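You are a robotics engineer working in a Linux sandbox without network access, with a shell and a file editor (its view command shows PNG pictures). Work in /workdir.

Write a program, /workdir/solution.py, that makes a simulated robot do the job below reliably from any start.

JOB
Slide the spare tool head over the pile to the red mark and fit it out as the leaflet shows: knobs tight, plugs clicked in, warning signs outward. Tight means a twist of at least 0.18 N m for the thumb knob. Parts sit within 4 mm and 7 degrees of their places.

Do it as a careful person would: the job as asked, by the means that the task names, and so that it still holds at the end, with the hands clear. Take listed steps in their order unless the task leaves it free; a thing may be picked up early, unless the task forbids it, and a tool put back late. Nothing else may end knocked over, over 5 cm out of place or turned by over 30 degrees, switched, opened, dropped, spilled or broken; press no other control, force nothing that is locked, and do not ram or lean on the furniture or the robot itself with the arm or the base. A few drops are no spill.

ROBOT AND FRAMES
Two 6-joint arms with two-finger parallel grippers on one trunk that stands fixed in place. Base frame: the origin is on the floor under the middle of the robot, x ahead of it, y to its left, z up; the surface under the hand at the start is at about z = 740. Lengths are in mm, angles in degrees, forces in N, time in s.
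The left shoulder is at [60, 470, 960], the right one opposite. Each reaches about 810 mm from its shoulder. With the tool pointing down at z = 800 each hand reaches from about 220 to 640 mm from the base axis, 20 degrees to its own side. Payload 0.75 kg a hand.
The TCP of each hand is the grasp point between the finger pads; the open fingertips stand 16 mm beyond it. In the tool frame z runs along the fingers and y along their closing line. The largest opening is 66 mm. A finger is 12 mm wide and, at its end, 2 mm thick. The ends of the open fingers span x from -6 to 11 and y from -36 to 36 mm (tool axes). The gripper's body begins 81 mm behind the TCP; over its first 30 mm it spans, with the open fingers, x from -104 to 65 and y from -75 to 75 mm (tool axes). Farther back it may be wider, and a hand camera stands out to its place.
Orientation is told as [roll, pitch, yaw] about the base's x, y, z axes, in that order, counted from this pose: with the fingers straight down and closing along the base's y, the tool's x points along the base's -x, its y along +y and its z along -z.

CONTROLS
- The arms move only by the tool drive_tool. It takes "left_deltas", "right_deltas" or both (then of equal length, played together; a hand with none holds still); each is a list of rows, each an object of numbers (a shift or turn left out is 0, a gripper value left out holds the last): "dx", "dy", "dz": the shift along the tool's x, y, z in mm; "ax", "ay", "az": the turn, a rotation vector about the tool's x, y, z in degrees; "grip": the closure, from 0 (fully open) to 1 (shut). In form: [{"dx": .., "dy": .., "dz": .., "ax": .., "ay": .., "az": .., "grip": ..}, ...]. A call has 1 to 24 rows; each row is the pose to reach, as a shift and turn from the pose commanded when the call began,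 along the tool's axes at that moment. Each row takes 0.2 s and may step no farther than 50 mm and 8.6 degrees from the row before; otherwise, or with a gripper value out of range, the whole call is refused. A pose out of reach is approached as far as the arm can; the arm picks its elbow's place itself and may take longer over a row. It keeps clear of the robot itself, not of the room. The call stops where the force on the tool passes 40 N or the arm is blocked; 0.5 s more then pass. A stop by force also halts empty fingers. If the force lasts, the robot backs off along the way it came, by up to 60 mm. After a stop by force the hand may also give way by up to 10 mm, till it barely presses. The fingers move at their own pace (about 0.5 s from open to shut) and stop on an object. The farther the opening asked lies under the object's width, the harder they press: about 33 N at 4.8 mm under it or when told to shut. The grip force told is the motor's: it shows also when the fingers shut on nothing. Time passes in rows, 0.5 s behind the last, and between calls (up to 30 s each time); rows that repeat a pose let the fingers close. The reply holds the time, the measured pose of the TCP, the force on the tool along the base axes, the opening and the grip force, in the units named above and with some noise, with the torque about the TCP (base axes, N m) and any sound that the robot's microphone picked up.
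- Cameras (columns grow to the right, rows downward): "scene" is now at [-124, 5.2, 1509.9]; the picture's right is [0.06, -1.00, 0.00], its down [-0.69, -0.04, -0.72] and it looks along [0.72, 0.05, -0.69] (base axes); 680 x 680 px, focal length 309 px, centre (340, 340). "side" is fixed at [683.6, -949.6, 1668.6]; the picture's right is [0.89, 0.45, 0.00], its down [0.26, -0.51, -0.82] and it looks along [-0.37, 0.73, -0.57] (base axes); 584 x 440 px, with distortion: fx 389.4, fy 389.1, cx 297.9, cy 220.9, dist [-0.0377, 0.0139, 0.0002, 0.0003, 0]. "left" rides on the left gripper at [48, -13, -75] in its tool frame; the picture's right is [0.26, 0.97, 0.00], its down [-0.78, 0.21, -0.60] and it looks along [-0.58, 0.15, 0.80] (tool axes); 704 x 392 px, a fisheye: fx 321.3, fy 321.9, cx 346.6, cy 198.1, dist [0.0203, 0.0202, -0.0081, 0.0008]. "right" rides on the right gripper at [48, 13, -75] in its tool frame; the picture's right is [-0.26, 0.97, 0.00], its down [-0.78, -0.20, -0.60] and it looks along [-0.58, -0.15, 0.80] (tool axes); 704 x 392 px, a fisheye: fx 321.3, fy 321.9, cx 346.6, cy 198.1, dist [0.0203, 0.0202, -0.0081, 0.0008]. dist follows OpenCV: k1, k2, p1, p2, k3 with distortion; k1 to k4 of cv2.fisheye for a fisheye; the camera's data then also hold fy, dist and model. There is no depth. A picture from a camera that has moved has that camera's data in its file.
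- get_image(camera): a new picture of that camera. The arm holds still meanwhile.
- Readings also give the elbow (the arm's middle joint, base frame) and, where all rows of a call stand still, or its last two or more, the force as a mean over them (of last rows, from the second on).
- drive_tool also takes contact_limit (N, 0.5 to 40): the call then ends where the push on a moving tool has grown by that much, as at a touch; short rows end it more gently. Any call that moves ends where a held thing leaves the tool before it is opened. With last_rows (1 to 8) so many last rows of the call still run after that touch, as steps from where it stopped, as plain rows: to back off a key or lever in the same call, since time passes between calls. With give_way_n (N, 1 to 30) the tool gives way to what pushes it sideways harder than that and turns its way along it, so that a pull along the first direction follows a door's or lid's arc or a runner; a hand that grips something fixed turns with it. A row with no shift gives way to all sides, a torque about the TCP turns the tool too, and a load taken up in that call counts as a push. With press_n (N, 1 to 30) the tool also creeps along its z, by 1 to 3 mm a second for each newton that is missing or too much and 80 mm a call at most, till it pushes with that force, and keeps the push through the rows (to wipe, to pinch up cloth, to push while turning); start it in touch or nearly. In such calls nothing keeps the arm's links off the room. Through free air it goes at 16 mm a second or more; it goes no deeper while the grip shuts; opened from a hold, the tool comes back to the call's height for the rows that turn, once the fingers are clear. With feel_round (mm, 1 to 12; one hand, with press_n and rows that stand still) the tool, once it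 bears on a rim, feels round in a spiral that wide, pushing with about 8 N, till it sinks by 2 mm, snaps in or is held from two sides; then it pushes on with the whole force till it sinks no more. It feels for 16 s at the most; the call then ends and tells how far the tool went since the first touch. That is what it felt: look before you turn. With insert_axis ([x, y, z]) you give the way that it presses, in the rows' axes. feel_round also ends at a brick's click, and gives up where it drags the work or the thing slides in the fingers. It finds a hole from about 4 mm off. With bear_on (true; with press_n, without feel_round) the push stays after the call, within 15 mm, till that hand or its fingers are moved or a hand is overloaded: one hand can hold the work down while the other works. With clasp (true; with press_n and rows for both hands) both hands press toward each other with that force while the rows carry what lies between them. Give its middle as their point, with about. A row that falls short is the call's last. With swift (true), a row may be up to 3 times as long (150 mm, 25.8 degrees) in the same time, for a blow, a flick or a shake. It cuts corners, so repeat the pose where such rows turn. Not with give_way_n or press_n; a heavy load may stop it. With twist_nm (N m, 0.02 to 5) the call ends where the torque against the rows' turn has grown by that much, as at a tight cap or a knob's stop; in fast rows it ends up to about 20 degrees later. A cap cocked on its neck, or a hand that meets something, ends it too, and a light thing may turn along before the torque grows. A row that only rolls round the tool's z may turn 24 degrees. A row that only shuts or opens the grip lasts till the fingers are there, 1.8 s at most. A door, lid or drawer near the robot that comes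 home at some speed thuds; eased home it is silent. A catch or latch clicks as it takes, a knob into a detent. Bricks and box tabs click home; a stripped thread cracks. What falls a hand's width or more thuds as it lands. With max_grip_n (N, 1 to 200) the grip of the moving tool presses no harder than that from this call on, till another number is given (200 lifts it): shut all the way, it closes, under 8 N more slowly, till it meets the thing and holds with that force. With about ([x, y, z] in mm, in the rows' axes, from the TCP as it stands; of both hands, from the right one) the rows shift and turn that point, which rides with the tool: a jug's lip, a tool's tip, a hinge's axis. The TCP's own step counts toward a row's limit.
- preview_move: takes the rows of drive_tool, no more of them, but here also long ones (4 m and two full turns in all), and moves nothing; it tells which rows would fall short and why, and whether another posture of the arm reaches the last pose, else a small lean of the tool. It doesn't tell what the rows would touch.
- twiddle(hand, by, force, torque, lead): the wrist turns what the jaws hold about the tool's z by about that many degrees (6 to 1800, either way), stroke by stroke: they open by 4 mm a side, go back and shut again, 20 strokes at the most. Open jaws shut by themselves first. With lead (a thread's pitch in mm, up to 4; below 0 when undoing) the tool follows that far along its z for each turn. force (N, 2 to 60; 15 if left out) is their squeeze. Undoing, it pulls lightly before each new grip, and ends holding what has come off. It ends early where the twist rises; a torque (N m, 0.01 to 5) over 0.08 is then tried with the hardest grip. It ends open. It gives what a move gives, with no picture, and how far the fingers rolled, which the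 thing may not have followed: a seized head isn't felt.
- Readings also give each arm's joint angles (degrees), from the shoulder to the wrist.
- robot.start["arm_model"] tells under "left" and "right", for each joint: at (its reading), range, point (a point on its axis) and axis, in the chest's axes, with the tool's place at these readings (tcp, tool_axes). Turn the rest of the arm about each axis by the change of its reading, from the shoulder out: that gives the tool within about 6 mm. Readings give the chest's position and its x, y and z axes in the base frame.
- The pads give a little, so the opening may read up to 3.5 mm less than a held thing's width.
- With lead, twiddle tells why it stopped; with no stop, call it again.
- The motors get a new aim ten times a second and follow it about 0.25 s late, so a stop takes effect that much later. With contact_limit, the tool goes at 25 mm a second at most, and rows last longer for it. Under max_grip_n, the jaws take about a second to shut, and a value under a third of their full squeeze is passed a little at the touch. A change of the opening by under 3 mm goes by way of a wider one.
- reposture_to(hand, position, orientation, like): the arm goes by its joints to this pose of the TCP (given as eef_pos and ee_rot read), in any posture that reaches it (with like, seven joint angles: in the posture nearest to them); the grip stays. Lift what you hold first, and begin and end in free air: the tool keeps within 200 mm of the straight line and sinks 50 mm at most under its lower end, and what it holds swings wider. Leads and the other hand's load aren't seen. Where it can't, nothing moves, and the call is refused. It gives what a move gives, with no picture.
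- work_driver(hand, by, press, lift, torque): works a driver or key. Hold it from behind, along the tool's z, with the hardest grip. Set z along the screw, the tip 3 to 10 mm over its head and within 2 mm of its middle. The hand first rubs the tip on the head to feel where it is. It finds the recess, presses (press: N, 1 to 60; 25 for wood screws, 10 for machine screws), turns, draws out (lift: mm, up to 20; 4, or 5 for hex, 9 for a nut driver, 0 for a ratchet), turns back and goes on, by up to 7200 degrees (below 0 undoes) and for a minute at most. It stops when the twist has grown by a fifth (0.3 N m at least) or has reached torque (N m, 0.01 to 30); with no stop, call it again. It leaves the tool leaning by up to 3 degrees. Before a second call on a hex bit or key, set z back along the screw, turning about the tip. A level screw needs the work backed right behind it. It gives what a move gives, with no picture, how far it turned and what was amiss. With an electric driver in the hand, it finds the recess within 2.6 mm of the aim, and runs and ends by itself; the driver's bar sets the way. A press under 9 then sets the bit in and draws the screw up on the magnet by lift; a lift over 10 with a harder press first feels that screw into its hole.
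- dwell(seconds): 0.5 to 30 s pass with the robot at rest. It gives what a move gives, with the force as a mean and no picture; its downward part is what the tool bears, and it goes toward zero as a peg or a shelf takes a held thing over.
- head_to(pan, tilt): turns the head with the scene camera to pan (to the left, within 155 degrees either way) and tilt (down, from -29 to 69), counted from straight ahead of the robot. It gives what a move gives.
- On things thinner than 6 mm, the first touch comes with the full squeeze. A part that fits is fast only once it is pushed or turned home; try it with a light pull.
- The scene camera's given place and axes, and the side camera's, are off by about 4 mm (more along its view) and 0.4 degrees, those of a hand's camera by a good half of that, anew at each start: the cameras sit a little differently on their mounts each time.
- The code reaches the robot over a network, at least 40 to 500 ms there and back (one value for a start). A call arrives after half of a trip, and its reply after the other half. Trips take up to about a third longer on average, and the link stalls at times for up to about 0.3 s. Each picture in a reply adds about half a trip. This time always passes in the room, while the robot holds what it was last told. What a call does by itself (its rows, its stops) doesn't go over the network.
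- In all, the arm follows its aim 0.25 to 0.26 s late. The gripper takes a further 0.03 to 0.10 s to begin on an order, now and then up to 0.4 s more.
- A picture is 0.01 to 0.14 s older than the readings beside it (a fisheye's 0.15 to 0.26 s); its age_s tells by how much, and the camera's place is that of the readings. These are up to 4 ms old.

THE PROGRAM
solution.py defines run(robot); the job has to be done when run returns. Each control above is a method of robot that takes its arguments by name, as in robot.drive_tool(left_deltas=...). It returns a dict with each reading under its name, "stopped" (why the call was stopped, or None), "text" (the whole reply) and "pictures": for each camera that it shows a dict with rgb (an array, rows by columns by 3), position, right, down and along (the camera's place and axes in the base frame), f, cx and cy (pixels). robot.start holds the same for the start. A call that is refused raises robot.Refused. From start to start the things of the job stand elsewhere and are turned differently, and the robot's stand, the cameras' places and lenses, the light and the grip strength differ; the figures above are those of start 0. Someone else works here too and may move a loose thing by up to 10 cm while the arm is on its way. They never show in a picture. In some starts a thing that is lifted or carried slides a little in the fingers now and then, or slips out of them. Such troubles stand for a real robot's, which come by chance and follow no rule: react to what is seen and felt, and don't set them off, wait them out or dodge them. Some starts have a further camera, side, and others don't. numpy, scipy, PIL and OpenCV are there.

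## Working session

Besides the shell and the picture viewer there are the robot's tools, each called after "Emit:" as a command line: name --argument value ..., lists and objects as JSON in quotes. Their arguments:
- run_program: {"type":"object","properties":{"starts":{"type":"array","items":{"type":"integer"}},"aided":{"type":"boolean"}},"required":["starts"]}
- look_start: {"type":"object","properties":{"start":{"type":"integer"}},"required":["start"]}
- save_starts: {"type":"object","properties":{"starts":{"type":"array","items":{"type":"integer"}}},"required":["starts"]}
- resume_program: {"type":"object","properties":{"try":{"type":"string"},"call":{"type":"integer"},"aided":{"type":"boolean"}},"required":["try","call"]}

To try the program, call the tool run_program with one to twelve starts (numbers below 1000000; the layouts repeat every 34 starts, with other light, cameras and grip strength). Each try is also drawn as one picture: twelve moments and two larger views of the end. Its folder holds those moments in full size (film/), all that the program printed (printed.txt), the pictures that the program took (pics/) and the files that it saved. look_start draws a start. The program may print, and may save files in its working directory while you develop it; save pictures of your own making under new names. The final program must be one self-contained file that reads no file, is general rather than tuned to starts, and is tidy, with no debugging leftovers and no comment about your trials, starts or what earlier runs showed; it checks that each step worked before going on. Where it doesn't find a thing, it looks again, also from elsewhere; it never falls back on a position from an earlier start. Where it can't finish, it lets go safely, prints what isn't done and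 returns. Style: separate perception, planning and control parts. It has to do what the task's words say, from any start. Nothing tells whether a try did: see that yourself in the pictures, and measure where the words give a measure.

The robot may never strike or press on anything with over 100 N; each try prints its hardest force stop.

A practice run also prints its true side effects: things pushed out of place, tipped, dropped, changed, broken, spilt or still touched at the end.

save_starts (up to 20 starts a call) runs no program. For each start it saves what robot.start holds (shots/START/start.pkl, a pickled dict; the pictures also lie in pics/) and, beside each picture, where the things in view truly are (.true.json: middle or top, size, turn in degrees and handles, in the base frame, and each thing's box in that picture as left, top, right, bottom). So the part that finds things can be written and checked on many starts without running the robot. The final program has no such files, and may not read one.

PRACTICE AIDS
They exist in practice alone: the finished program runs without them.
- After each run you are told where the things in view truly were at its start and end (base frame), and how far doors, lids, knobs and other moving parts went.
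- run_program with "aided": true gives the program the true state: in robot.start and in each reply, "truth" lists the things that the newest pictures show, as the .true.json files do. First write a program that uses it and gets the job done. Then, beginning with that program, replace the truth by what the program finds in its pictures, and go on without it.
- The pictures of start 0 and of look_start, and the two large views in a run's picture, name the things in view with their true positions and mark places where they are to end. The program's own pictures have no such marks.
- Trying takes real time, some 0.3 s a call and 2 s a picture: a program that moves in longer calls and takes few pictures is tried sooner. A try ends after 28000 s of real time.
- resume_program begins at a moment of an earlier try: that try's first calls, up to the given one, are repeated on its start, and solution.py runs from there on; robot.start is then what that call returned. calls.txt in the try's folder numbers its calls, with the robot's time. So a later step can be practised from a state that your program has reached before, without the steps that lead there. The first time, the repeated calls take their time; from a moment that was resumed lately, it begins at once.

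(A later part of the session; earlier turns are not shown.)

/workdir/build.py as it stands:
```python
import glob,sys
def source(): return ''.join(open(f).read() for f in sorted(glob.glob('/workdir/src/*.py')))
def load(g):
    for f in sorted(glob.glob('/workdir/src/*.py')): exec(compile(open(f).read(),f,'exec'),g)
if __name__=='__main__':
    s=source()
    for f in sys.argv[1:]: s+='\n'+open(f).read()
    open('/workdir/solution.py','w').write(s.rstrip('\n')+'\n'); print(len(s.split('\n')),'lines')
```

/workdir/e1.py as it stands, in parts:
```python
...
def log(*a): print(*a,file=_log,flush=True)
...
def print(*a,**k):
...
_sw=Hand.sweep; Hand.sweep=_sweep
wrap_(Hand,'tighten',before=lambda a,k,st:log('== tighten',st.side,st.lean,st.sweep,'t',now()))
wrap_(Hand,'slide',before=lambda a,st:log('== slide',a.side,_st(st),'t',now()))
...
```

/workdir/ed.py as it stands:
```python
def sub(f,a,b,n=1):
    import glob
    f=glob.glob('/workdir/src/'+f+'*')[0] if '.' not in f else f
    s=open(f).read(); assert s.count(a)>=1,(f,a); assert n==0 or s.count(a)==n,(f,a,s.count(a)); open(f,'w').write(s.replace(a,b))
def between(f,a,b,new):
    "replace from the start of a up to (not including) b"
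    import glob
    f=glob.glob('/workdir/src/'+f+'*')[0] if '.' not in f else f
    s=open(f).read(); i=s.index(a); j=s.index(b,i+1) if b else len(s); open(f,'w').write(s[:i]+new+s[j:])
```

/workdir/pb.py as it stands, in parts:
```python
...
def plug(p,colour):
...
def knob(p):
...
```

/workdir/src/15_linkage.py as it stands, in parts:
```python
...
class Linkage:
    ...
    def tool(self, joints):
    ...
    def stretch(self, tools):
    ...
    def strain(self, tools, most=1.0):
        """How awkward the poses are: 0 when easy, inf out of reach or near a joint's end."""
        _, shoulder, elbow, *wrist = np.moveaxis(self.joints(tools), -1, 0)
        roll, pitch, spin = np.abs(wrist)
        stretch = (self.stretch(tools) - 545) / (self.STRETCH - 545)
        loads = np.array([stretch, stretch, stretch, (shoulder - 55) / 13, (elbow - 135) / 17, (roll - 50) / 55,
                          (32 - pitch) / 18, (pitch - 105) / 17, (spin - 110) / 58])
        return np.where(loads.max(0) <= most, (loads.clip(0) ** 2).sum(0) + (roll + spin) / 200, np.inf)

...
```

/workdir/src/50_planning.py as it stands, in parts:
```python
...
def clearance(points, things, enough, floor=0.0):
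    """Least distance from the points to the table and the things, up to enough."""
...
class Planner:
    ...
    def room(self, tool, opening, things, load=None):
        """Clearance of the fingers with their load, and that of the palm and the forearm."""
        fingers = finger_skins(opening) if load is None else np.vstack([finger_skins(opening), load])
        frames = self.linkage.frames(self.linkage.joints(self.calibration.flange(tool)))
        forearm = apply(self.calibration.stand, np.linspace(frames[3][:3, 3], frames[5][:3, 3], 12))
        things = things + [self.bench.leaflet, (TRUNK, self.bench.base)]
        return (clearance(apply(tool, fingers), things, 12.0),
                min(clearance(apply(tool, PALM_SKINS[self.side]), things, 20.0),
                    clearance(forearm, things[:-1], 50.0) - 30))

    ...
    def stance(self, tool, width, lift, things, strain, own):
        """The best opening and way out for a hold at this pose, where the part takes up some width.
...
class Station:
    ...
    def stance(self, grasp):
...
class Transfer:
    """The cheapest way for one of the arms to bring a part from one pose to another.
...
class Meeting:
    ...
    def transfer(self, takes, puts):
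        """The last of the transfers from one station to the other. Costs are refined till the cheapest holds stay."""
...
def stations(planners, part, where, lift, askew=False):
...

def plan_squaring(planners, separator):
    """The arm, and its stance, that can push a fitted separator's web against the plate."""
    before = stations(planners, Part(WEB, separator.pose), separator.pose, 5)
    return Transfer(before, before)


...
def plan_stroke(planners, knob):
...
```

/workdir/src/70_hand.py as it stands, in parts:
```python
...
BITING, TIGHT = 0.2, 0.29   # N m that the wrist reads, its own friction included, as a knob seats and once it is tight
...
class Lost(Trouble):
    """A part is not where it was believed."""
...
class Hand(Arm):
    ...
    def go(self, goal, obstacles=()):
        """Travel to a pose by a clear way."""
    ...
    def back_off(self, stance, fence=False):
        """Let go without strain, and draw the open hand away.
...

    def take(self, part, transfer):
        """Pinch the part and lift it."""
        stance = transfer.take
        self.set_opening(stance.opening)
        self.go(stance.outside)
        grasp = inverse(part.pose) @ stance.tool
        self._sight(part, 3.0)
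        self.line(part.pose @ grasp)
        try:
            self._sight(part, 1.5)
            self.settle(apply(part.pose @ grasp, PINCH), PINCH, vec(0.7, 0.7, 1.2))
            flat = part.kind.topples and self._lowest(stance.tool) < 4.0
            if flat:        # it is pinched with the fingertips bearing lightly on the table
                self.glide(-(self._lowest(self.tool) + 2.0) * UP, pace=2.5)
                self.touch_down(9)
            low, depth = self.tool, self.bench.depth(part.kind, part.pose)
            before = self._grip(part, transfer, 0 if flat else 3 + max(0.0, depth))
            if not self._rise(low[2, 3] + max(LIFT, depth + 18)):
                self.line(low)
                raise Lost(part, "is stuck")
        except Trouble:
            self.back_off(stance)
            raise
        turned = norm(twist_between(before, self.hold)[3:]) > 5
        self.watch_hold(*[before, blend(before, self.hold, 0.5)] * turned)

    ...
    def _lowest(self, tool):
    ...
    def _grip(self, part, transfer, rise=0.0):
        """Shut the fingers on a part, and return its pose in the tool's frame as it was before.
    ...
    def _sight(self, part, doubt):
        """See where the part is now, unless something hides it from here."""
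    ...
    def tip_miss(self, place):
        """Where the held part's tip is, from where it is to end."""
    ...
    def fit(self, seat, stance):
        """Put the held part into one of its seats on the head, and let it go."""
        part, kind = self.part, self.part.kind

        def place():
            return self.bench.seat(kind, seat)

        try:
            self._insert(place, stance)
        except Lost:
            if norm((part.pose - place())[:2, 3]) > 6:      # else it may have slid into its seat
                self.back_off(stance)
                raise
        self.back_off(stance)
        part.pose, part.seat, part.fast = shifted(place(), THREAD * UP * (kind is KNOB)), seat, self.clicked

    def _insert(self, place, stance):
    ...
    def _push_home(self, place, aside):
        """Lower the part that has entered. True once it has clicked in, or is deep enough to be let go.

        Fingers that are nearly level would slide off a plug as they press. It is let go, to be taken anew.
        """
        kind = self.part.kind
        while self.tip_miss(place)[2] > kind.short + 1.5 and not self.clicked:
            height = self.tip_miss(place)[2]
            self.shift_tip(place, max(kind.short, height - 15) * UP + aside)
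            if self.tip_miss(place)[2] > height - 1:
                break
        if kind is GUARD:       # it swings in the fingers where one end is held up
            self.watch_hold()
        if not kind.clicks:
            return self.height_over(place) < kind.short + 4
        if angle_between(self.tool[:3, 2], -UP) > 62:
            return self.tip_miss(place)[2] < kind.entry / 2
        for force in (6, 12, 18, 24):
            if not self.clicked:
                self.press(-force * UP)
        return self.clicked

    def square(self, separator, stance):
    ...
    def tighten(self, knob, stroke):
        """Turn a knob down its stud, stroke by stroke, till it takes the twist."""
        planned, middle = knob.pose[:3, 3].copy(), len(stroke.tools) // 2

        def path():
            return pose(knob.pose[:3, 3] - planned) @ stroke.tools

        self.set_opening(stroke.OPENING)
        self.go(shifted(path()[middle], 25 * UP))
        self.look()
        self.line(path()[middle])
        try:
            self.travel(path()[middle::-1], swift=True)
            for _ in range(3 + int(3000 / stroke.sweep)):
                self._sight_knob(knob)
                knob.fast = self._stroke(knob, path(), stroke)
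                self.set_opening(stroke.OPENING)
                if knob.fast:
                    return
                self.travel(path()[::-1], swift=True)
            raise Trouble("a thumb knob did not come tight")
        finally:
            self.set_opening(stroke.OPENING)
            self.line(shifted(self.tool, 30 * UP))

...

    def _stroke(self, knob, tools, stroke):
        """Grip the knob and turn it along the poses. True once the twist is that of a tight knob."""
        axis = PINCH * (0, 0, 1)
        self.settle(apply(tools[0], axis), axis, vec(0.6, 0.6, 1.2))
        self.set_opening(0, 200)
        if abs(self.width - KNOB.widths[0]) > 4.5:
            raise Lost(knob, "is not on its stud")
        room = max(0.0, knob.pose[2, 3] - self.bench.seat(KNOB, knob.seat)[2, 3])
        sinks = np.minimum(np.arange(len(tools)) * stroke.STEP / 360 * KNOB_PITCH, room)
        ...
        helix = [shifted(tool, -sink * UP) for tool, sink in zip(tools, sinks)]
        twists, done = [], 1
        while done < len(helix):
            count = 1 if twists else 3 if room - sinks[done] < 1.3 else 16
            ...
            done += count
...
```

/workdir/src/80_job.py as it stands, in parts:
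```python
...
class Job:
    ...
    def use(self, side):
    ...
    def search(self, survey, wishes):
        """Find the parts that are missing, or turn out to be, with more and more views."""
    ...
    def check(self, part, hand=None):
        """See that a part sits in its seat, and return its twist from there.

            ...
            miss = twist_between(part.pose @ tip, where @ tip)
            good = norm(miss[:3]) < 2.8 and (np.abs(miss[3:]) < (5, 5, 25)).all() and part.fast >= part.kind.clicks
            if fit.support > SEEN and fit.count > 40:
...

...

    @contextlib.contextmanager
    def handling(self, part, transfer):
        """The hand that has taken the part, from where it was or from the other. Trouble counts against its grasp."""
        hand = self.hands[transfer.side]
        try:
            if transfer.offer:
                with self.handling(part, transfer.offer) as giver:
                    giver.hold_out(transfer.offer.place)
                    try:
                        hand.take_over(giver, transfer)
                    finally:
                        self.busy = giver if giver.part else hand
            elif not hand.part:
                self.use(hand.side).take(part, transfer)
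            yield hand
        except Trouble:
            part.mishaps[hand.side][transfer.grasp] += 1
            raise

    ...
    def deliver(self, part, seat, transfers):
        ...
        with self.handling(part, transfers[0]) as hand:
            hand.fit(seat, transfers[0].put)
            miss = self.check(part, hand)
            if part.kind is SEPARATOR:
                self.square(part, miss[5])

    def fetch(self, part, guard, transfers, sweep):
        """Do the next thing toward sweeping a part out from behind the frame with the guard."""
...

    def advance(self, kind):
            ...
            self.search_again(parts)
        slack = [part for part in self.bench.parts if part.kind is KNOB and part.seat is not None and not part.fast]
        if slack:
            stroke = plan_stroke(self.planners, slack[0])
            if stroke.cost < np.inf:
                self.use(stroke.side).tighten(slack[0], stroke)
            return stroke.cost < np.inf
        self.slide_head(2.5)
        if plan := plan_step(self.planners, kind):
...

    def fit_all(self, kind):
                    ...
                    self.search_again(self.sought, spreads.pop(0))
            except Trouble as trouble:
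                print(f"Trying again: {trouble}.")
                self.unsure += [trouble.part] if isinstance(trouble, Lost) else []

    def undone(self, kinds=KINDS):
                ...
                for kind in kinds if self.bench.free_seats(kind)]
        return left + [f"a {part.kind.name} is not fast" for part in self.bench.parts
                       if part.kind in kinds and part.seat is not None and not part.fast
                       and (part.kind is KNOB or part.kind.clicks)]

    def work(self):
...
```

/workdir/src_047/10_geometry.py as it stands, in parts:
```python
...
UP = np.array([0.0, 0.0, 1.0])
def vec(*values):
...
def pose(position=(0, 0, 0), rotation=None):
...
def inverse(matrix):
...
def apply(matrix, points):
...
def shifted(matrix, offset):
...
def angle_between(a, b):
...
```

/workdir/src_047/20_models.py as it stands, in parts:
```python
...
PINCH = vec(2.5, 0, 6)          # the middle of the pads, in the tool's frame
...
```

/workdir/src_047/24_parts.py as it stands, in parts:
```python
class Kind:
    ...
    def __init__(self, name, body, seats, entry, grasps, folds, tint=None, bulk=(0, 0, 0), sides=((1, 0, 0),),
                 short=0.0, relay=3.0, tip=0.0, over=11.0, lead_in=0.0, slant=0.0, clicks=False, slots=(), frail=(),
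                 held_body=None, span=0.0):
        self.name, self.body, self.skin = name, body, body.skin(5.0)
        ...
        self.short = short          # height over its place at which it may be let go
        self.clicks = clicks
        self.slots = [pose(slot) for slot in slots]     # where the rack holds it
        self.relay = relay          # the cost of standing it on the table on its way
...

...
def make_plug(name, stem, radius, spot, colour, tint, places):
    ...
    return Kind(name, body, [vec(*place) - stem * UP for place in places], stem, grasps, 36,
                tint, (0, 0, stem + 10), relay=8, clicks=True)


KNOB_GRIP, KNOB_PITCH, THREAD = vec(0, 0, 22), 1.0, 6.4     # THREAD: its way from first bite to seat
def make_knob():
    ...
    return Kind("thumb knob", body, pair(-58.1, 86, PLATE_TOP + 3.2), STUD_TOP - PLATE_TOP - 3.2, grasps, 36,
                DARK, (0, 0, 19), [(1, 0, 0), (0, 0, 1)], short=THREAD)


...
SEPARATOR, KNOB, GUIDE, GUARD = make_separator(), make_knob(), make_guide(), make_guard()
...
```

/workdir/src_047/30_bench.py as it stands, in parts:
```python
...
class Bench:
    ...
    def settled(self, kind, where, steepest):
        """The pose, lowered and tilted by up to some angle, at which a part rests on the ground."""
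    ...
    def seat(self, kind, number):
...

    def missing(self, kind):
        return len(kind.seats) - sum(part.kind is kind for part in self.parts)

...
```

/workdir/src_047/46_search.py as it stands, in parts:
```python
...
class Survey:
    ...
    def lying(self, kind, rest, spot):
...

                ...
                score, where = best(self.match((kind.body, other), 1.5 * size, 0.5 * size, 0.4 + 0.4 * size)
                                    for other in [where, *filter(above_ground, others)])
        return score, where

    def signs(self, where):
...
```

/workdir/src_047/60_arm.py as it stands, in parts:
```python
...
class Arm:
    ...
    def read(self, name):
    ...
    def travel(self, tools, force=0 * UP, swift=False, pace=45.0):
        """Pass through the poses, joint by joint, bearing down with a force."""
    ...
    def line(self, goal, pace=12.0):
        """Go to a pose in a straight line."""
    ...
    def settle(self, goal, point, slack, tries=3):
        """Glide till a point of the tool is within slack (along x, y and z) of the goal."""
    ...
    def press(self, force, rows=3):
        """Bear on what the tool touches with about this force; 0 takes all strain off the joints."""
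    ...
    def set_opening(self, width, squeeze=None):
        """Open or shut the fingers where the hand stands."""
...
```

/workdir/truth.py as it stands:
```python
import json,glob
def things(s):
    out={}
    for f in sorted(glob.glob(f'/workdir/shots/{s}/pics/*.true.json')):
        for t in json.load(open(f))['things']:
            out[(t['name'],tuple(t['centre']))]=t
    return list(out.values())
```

```bash
cd /workdir && cat > k1.py <<'E'
import glob,re,sys
for f in sorted(sum((glob.glob(f'runs/{r}_*/log.txt') for r in sys.argv[1:]),[])):
    L=open(f).read().split('\n'); i=0
    for i,l in enumerate(L):
        if l.startswith('== tighten'):
            S=[]
            for m in L[i+1:]:
                if m.startswith('=='): break
                if 'seated tk' in m: S.append([float(re.search(r' z (\S+)',m)[1]),[]])
                if 'twist' in m and S: S[-1][1].append(float(m.split()[1])); g=m.split()[-1]
            free=[t for z,T in S if z>104.8 for t in T] or [0]
            print(f.split('/')[1],l[11:26],'grip',g,f'free {sum(free)/len(free):.2f}/{max(free):.2f}',' | '.join(f'{z}: '+' '.join(f'{100*t:.0f}' for t in T[-9:]) for z,T in S[-2:]))
E
python k1.py 032 047 048
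```

```text
032_start1 right 0 304.0 t grip 32.7 free 0.06/0.10 104.7: -2 4 9 3 9 10 10 7 11 | 104.0: 10 24 35 46
032_start1 left 24 112.0 t grip 33.3 free 0.06/0.27 104.1: -1 7 2 -2 16 | 103.9: -1 7 51 47
032_start14 left 12 128.0 t grip 26.6 free 0.02/0.10 103.8: -0 3 7 7 17 13 | 103.4: 30 40
032_start14 left 0 304.0 t  grip 26.9 free 0.05/0.11 104.5: 10 4 3 3 2 4 0 5 10 | 103.8: 7 19 47 53
032_start16 right 0 304.0 t grip 32.7 free 0.06/0.14 104.9: 5 6 4 6 | 104.1: 3 20 45 35
032_start16 left 12 160.0 t grip 33.3 free 0.02/0.09 104.4: -4 -3 -1 2 1 -6 1 | 103.9: -4 3 -2 15 44 60
032_start19 right 0 304.0 t grip 32.6 free 0.06/0.12 104.5: 7 8 6 10 6 7 6 1 10 | 103.8: 8 27 40 48
032_start19 right 0 304.0 t grip 33.0 free 0.05/0.12 104.7: 8 4 1 9 6 11 9 3 12 | 103.8: 5 12 34 48
032_start2 right 0 304.0 t grip 32.7 free 0.06/0.11 104.7: 6 8 8 7 6 2 3 3 3 | 103.9: 11 22 24 31 45
032_start2 left 0 304.0 t  grip 33.0 free 0.06/0.11 104.9: 5 5 8 5 | 104.0: 4 11 29 28 53
032_start6 right 0 304.0 t grip 33.1 free 0.06/0.11 104.7: 6 5 6 12 9 7 9 4 6 | 103.9: 10 22 30 47
032_start6 left 0 304.0 t  grip 33.0 free 0.05/0.09 104.8: 12 5 3 3 9 2 1 9 4 | 104.1: 8 18 45 48
032_start8 right 0 304.0 t grip 33.1 free 0.05/0.11 104.6: 7 8 7 8 7 2 3 9 10 | 103.7: 18 27 48
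032_start8 right 0 304.0 t grip 32.7 free 0.07/0.12 104.7: 4 5 10 1 10 11 13 5 7 | 103.7: 15 17 61 56
047_start0 left 0 304.0 t  grip 32.8 free 0.08/0.14 105.0: 10 4 14 12 | 104.2: 11 28 33 45
047_start0 right 12 144.0  grip 32.8 free 0.00/0.14 104.1: -5 -3 1 8 6 13 | 103.6: 40 49
047_start11 right 24 96.0 t grip 33.1 free 0.04/0.12 103.7: 1 23 16 42 22 33 | 103.7: 41 30
047_start11 left 12 128.0 t grip 33.0 free 0.08/0.14 104.4: 3 -2 3 -1 18 24 | 104.0: 56 41
047_start19 right 0 304.0 t grip 32.9 free 0.04/0.11 104.7: 8 6 1 4 6 2 7 12 6 | 103.9: 6 18 47 66
047_start19 right 0 304.0 t grip 33.0 free 0.06/0.10 104.7: 0 6 6 8 7 5 5 8 6 | 103.8: 8 18 38 51
047_start4 right 0 304.0 t grip 33.1 free 0.07/0.12 104.7: 10 11 10 8 8 8 8 8 5 | 103.8: 13 29 38 49
047_start4 left 24 112.0 t grip 32.8 free 0.09/0.19 104.2: -11 5 8 18 13 | 103.9: -3 14 45 37
048_start11 right 24 96.0 t grip 32.6 free 0.05/0.14 104.0: -3 -5 -2 2 | 103.7: -5 17 45 34
048_start11 left 12 128.0 t grip 33.1 free 0.03/0.13 104.2: -0 -2 -3 2 6 7 | 103.7: 40 56
048_start12 right 24 112.0  grip 22.7 free 0.03/0.12 103.6: 25 25 20 21 14 20 30 | 103.7: 23 29 20 16 13 14 35
048_start12 right 24 112.0  grip 22.9 free 0.00/0.00 103.7: 23 16 15 15 16 31 | 103.6: 28 26 42 26
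048_start12 left 12 160.0 t grip 23.2 free 0.04/0.11 104.2: -6 3 2 -0 -1 8 13 | 103.6: 5 -5 5 33 37 35
048_start16 right 0 304.0 t grip 32.8 free 0.06/0.15 104.9: 3 1 11 7 | 104.0: 4 8 16 42 55
048_start16 left 12 160.0 t grip 32.7 free 0.01/0.09 104.4: -4 -1 -0 1 -5 -2 1 | 104.0: 1 -9 3 28 45
048_start3 left 0 304.0 t  grip 32.8 free 0.07/0.14 104.9: 8 5 2 7 | 103.7: 12 21 38 51
048_start3 right 12 144.0  grip 32.3 free 0.03/0.12 104.1: -9 8 -6 2 -1 2 | 103.8: 30 48
048_start7 right 0 304.0 t grip 28.4 free 0.07/0.10 104.8: 5 4 8 6 7 8 6 9 8 | 103.8: 6 11 2 16 43 57
048_start7 left 12 160.0 t grip 28.1 free 0.02/0.14 104.9: 1 2 -2 | 104.3: -7 -3 -7 14 28 43
048_start9 right 0 304.0 t grip 33.2 free 0.06/0.10 105.2: 5 7 9 4 | 104.2: 5 29 43
048_start9 left 0 304.0 t  grip 33.2 free 0.05/0.09 104.9: 8 8 3 5 | 104.1: 6 9 40 52
```

```bash
cd /workdir && cat > ed14.py <<'E'
from ed import *
sub('15','''        stretch = (self.stretch(tools) - 545) / (self.STRETCH - 545)
        loads = np.array([stretch, stretch, stretch, (shoulder - 55) / 13, (elbow - 135) / 17, (roll - 50) / 55,
                          (32 - pitch) / 18, (pitch - 105) / 17, (spin - 110) / 58])
''','''        far, farther = (1 + (self.stretch(tools) - self.STRETCH) / span for span in (57, 20))
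        loads = np.array([far, far, far, farther, farther, (shoulder - 55) / 13, (elbow - 135) / 17,
                          (roll - 50) / 55, (32 - pitch) / 18, (pitch - 105) / 17, (spin - 110) / 58])
''')
sub('50','''        """Clearance of the fingers with their load, and that of the palm and the forearm."""''',
'''        """Clearance of the fingers with their load, which may graze the table, and of the palm and the forearm."""''')
sub('50','clearance(apply(tool, fingers), things, 12.0),','clearance(apply(tool, fingers), things, 12.0, floor=-1.0),')
sub('46','''                                    for other in [where, *filter(above_ground, others)])
        return score, where
''','''                                    for other in [where, *filter(above_ground, others)])
        return score, self.bench.settled(kind, where, 0)
''')
# knob
sub('70','''        planned, middle = knob.pose[:3, 3].copy(), len(stroke.tools) // 2
''','''        planned, middle, twists = knob.pose[:3, 3].copy(), len(stroke.tools) // 2, []
''')
sub('70','knob.fast = self._stroke(knob, path(), stroke)','knob.fast = self._stroke(knob, path(), stroke, twists)')
sub('70','''    def _stroke(self, knob, tools, stroke):
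        """Grip the knob and turn it along the poses. True once the twist is that of a tight knob."""
''','''    def _stroke(self, knob, tools, stroke, twists):
        """Grip the knob and turn it along the poses. True once the twists that it took are those of a tight knob."""
''')
between('70','        twists, done = [], 1\n',None,'''        done = 1
        while done < len(helix):
            count = 1 if twists else 3 if room - sinks[done] < 1.3 else 16
            self.travel(helix[done:done + count], force=-2 * UP)
            done += count
            if self.twist > BITING and room < 2.5:
                twists.append(self.twist)
            highest = np.sort(twists)[::-1]
            if highest[:2].sum() / 2 > TIGHT + 0.06 or highest[:5].sum() / 5 > TIGHT:
                return True
        return False
''')
# plugs
sub('70','''        stance = transfer.take
        self.set_opening(stance.opening)
        self.go(stance.outside)
        grasp = inverse(part.pose) @ stance.tool
        self._sight(part, 3.0)
        self.line(part.pose @ grasp)
        try:
            self._sight(part, 1.5)
            self.settle(apply(part.pose @ grasp, PINCH), PINCH, vec(0.7, 0.7, 1.2))
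            flat = part.kind.topples and self._lowest(stance.tool) < 4.0
''','''        with self._around(part, transfer.take):
            flat = part.kind.topples and self._lowest(transfer.take.tool) < 4.0
''')
sub('70','''                raise Lost(part, "is stuck")
        except Trouble:
            self.back_off(stance)
            raise
''','''                raise Lost(part, "is stuck")
''')
sub('70','''    def take(self, part, transfer):
''','''    @contextlib.contextmanager
    def _around(self, part, stance):
        """Bring the open fingers around a part. They leave it again if there is trouble."""
        self.set_opening(stance.opening)
        self.go(stance.outside)
        grasp = inverse(part.pose) @ stance.tool
        self._sight(part, 3.0)
        self.line(part.pose @ grasp)
        try:
            self._sight(part, 1.5)
            self.settle(apply(part.pose @ grasp, PINCH), PINCH, vec(0.7, 0.7, 1.2))
            yield
        except Trouble:
            self.back_off(stance)
            raise

    def take(self, part, transfer):
''')
sub('70','''        part.pose, part.seat, part.fast = shifted(place(), THREAD * UP * (kind is KNOB)), seat, self.clicked
''','''        part.pose, part.seat, part.fast = shifted(place(), kind.bite * UP * (not self.clicked)), seat, self.clicked
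''')
sub('70','''        if angle_between(self.tool[:3, 2], -UP) > 62:
            return self.tip_miss(place)[2] < kind.entry / 2
        for force in (6, 12, 18, 24):
            if not self.clicked:
                self.press(-force * UP)
        return self.clicked
''','''        if angle_between(self.tool[:3, 2], -UP) > 66:
            return self.tip_miss(place)[2] < kind.entry / 2
        return self._click()

    def _click(self):
        for force in (6, 12, 18, 24):
            if not self.clicked:
                self.press(-force * UP)
        return self.clicked

    def press_in(self, plug, transfer):
        """Take a plug that stands loose in its hole, and press it till it clicks."""
        with self._around(plug, transfer.take):
            self.clicked = False
            self._grip(plug, transfer)
            plug.fast = self._click()
        self.back_off(transfer.take)
        plug.pose = self.bench.seat(plug.kind, plug.seat)
''')
sub('24','''held_body=None, span=0.0):''','''held_body=None, span=0.0, bite=0.0):''')
sub('24','''        self.clicks = clicks
''','''        self.bite = bite            # height over its place at which it stands till it is pressed or turned home
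        self.clicks = clicks
''')
sub('24','relay=8, clicks=True)','relay=8, clicks=True, bite=4.6)')
sub('24','short=THREAD)','short=THREAD, bite=THREAD)')
sub('50','''def plan_squaring(planners, separator):''','''def plan_pressing(planners, plug):
    """The arm, and its stance, that can press home a plug that stands in its hole."""
    places = plug.pose, shifted(plug.pose, -plug.kind.bite * UP)
    ends = [stations(planners, plug, where, 0) for where in places]
    for station in ends[0]:
        station.costs = np.where(plug.kind.grasps[:, 2, 2] < -0.45, station.costs, np.inf)
    return Transfer(*ends)


def plan_squaring(planners, separator):''')
sub('80','''            hand.fit(seat, transfers[0].put)
''','''            hand.fit(seat, transfers[0].put)
            if part.kind.clicks and not part.fast and (pressing := plan_pressing(self.planners, part)).cost < np.inf:
                hand = self.use(pressing.side)
                hand.press_in(part, pressing)
''')
sub('80','''            except Trouble as trouble:
                print(f"Trying again: {trouble}.")
''','''            except Trouble as trouble:
                print(f"Trying again: {trouble}.")
''')
E
python ed14.py; cat src/44_parts_seen.py
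```

```text
# =============================================================================
# Perception: the pose of a part that is roughly known
# =============================================================================

def fit_thing(view, thing, screens, freedom, pivot, trials=()):
    """Fit a body's pose to the view, starting also from the likeliest of some trial twists.

    Returns the pose and its fit.
    """
    body, where = thing
    starts = [where]
    points, tangents = visible_edges(view, [thing], screens)
    if len(trials) and len(points) >= 8:
        motions = np.array([nudged(np.eye(4), twist, pivot) for twist in trials])
        turns = np.swapaxes(motions[:, :3, :3], 1, 2)
        pixels, normals = edge_normals(view, points @ turns + motions[:, None, :3, 3], tangents @ turns)
        scores = edge_agreement(view, pixels, normals, 1.2).mean(1)
        while len(starts) < 4:
            best = scores.argmax()
            starts.append(motions[best] @ where)
            scores[np.linalg.norm(pixels - pixels[best], axis=2).mean(1) < 4] = -1
    found = []
    for start in starts:
        for reaches in ((4, 3, 2), (2, 1.5, 1.5)):
            fit = fit_edges(view, *visible_edges(view, [(body, start)], screens), pivot, freedom, reaches)
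            start = fit.motion @ start
        found.append((start, fit))
    merits = [fit.support * min(1.0, fit.count / 60) + 0.06 * (k == 0) for k, (_, fit) in enumerate(found)]
    return found[int(np.argmax(merits))]


def twist_grid(*axes):
    """All sums of steps along some twists, each given as (twist of one step, steps either way)."""
    ranges = [[k * np.asarray(twist, float) for k in range(-count, count + 1)] for twist, count in axes]
    return np.array([sum(steps) for steps in itertools.product(*ranges)])


def fit_standing(view, part, screens, doubt):
    """The pose of a part that rests on something, within doubt mm of where it is believed.

    A part that stands is taken to stand square, unless it is seen to lean or to hang on an edge.
    """
    x, y, z, roll, pitch, yaw = np.eye(6)
    shifts, screens = [(x * doubt / 3, 5), (y * doubt / 3, 5)], screens + view.fingers()

    def fitted(rise, tilt, axes):
        freedom = np.diag([doubt, doubt, rise, tilt, tilt, 3.0 if part.shows_yaw else 0.01])
        trials = twist_grid(*shifts, *axes, *[(4 * yaw, 1)] * part.shows_yaw)
        return fit_thing(view, part.thing, screens, freedom, part.middle, trials)

    if not part.upright:
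        return fitted(1.0, 2.0, [])
    where, fit = fitted(0.4, 0.5, [])
    if fit.support < 0.5 and part.kind.clicks:
        perched = fitted(2.0, 4.0, [(2.5 * z, 1), (5 * roll, 1), (5 * pitch, 1)])
        if perched[1].support > fit.support + 0.12:
            return perched
    return nudged(part.pose, twist_between(part.pose, where) * (1, 1, 0, 0, 0, 1), part.pose[:3, 3]), fit


def fit_held(view, kind, hold, screens):
    """The pose in the tool's frame of a part between the fingers, which may have slid or swung."""
    tool = view.tool
    axes = np.kron(np.eye(2), tool[:3, :3])
    freedom = axes @ np.diag([2, 0.5, 2, 2, 5, 2])
    for slide, swing in ((3, 3), (7, 9)):
        trials = twist_grid((1.2 * axes[:, 0], slide), (1.5 * axes[:, 2], slide), (3 * axes[:, 4], swing))
        where, fit = fit_thing(view, (kind.held_body, tool @ hold), screens + view.fingers(), freedom,
                               apply(tool, PINCH), trials)
        if fit.support > 0.5:
            break
    return inverse(tool) @ where, fit


def fit_offered(view, part, screens, doubt):
    """The pose of a part that the other hand holds out, within doubt mm of where it is believed."""
    trials = twist_grid(*[(step * doubt / 3, 4) for step in np.eye(6)[:3]])
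    return fit_thing(view, part.thing, screens + view.fingers(), np.diag([doubt] * 3 + [2.0] * 3), part.middle, trials)


def fit_seated(view, part, screens):
    """The pose of a part in or over its seat."""
    _, _, z, roll, _, yaw = np.eye(6)
    freedom = np.diag([0.6, 0.6, 4, 2, 2, 0.01 if part.kind.round else 3.0])
    axes = [(1.5 * z, 8)] + [(4 * yaw, 2)] * (not part.kind.round) + [(4.5 * roll, 2)] * (part.kind is GUARD)
    pivot = apply(part.pose, part.kind.tip)
    return fit_thing(view, part.thing, screens + view.fingers(), freedom, pivot, twist_grid(*axes))
```

```bash
cd /workdir && cat > ed15.py <<'E'
from ed import *
sub('80','''            if part.kind.clicks and not part.fast and (pressing := plan_pressing(self.planners, part)).cost < np.inf:
                hand = self.use(pressing.side)
                hand.press_in(part, pressing)
''','')
sub('80',' and part.fast >= part.kind.clicks','')
sub('80','''        slack = [part for part in self.bench.parts if part.kind is KNOB and part.seat is not None and not part.fast]
        if slack:
            stroke = plan_stroke(self.planners, slack[0])
            if stroke.cost < np.inf:
                self.use(stroke.side).tighten(slack[0], stroke)
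            return stroke.cost < np.inf
''','''        for part in self.bench.slack([kind]):
            return self.fasten(part)
''')
sub('80','''    def fetch(self, part''','''    def fasten(self, part):
        """Tighten a knob, or press a plug in. False if neither hand can."""
        plan = (plan_stroke if part.kind is KNOB else plan_pressing)(self.planners, part)
        if plan.cost == np.inf:
            return False
        hand = self.use(plan.side)
        if part.kind is KNOB:
            hand.tighten(part, plan)
        else:
            hand.press_in(part, plan)
            self.check(part, hand)
        return True

    def fetch(self, part''')
sub('80','''        return left + [f"a {part.kind.name} is not fast" for part in self.bench.parts
                       if part.kind in kinds and part.seat is not None and not part.fast
                       and (part.kind is KNOB or part.kind.clicks)]
''','''        return left + [f"a {part.kind.name} is not fast" for part in self.bench.slack(kinds)]
''')
sub('30','''    def missing(self, kind):''','''    def slack(self, kinds):
        """The parts of these kinds that are in their seats, but have still to be turned or pressed home."""
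        return [part for part in self.parts
                if part.kind in kinds and part.kind.bite and part.seat is not None and not part.fast]

    def missing(self, kind):''')
sub('70','''            plug.fast = self._click()
        self.back_off(transfer.take)
        plug.pose = self.bench.seat(plug.kind, plug.seat)
''','''            self._click()
        self.back_off(transfer.take)
        plug.pose, plug.fast = self.bench.seat(plug.kind, plug.seat), True
''')
sub('70','''        """Take a plug that stands loose in its hole, and press it till it clicks."""''','''        """Take a plug that stands loose in its hole, and press it home. Its height will show if that has worked."""''')
E
python ed15.py && python build.py e1.py && python z6.py && sed -i "s/^wrap_(Hand,'tighten'/wrap_(Hand,'press_in',before=lambda a,p,t:log('== pressin 0',t.side,'1',_st(t.take),'t',now()))\nwrap_(Hand,'tighten'/" e1.py && cat m1.py
```

```text
3163 lines
[[ -0.17  -0.98  -0.07 123.45]
 [ -0.01  -0.07   1.   434.89]
 [ -0.99   0.17   0.     7.46]
 [  0.     0.     0.     1.  ]]
take 11.58052261422081 [1]
0 19.33684069272237 [('left', 77, '22/91', '80/-0')]
1 16.12390179942539 [('left', 85, '30/4', '90/-80')]
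"monte carlo: plans for fallen parts. python m1.py kind n seed"
from h1 import *
def fallen(rng,a):
    while True:
        s=int(rng.choice([1,2,3,5,6,8,9,10,13,14,15,16,17,18,19])); B,P,org,p=scene(s,a,*rng.uniform(-300,300,2))
        k=p.kind; rest=k.rests[rng.integers(1,len(k.rests))]
        o=[q for q in B.parts if q.seat is None and q is not p]
        if rng.random()<.5: c=p.pose[:2,3]+rng.normal(0,45,2)
        else: c=p.pose[:2,3]+rng.random()*(vec(-60,-40)-p.pose[:2,3])+rng.normal(0,45,2)
        W=pose(rotation=rot_z(rng.uniform(0,360)))@rest; W=shifted(W,np.r_[c-apply(W,k.bulk)[:2],0])
        sk=apply(W,k.skin); g=B.grounded(sk)[:,2]
        if np.ptp(g)>0 or sk[:,0].min()<-240: continue
        W=shifted(W,g[0]*UP)
        if clearance(apply(W,k.skin)+.3*UP,B.things(p)+[B.leaflet],5,-9)<0.05: continue
        p.pose=W; return s,B,P,p
if __name__=='__main__':
  rng=np.random.default_rng(int(sys.argv[3])); a=sys.argv[1]; bad=0; T=[]
  for i in range(int(sys.argv[2])):
    s,B,P,p=fallen(rng,a); t0=time.time(); D=Delivery(P,p); st=D.start
    ts,c=D.plan(B.free_seats(p.kind)[0]); T.append(time.time()-t0); print(len(ts),end=' ')
    if c==np.inf:
        bad+=1; n=sum(q.stance(g).cost<np.inf for q in st for g in range(len(q.floor)))
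        print(' FAIL',s,p.middle.round(),'axis',round(heading(p.pose[:3,2])),'rest',p.pose[2,:3].round(1),'D',[round(norm((p.middle-q.calibration.shoulder)[:2])) for q in P],'takes',n,flush=True)
  print(a,'failed',bad,'of',len(T),'time',np.round([np.median(T),max(T)]))
```

```bash
cd /workdir && (for k in bn tk; do timeout 250 python m1.py $k 25 1; done > /tmp/a1.txt 2>&1 & for k in vv fs; do timeout 250 python m1.py $k 25 2; done > /tmp/a2.txt 2>&1; wait); cat /tmp/a1.txt /tmp/a2.txt | cut -c1-200
```

```text
1 1 2 2 1 1 1 2 1 2 1 2 1 0  FAIL 3 [139. 171.   8.] axis -18 rest [-1.   0.1  0. ] D [597, 950] takes 0
2 1 2 2 2 2 2 1 2 1 2 1 2 1 1 1 2 2 2 1 1 2 1 1 0  FAIL 10 [  67. -176.   24.] axis -139 rest [-0. -0. -1.] D [799, 588] takes 0
tk failed 1 of 25 time [10. 14.]
2 1 2 0  FAIL 14 [145. 140.  12.] axis 132 rest [-1.   0.1  0. ] D [612, 929] takes 0
1 1 0  FAIL 6 [115. 148.  12.] axis -43 rest [-1.   0.1  0. ] D [580, 808] takes 0
1 1 2 2 2 2 2 1 1 1 1 2 2 1 2 1 1 0  FAIL 2 [121. 176.  16.] axis 93 rest [-1.  -0.1  0.1] D [615, 864] takes 0
1 2 1 2 1 2 1 fs failed 1 of 25 time [ 4. 25.]
```

```bash
cd /workdir && python build.py e1.py && (timeout 500 python mock.py 11 > /tmp/m11.txt 2>&1 & timeout 500 python mock.py 5 > /tmp/m5.txt 2>&1; wait); cut -c1-100 /tmp/m11.txt | tail -24; tail -3 /tmp/m5.txt | cut -c1-100
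```

```text
3164 lines
== tk 1 right 2 g 7 10/10 10/50 cost 0.0 t 116.0
== tk 1 left 1 g 8 20/-60 20/-40 cost 0.4 t 129.0
== tighten left 12 160.0 t 144.0
== ls 1 left 1 g 10 40/29 40/-40 cost 1.9 t 208.0
== ls 0 left 1 g 53 50/-40 50/-20 cost 5.3 t 224.0
== fs 1 left 1 g 9 30/3 30/-40 cost 0.9 t 240.0
== fs 0 left 2 g 7 10/-26 10/-40 cost 0.3 t 256.0
== fs 0 right 1 g 10 40/60 40/20 cost 2.0 t 268.0
== vv 0 left 1 g 32 50/-96 50/-30 cost 7.3 t 287.0
== bn 0 left 1 g 31 40/6 40/-40 cost 2.3 t 305.0
== sg F left 1 g 140 47/43 45/-8 cost 33.8 t 322.0
== sg F right 1 g 10 42/86 33/67 cost 33.8 t 322.0
== sweep 0 left 1 t 341.0
== sg F right 1 g 196 59/8 0/45 cost 11.5 t 363.0
== sg F left 1 g 140 held 40/-153 cost 11.5 t 363.0
== bn 1 left 1 g 30 30/8 30/-40 cost 2.7 t 384.0
== sg 0 left 1 g 109 50/-9 50/-90 cost 19.2 t 402.0
== sg 0 right 1 g 196 0/45 40/-51 cost 19.2 t 402.0
== rg 0 right 1 g 94 40/90 40/90 cost 3.4 t 433.0
== rg 1 right 2 g 92 20/90 20/130 cost 1.6 t 450.0
== rg 1 left 1 g 93 30/-50 30/-90 cost 1.7 t 462.0
>>> The head stands at the mark and is fitted out.
real time 92 robot 481.0 MB 256 cpu 95
The head stands at the mark and is fitted out.
>>> The head stands at the mark and is fitted out.
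real time 34 robot 368.0 MB 130 cpu 36
The head stands at the mark and is fitted out.
```

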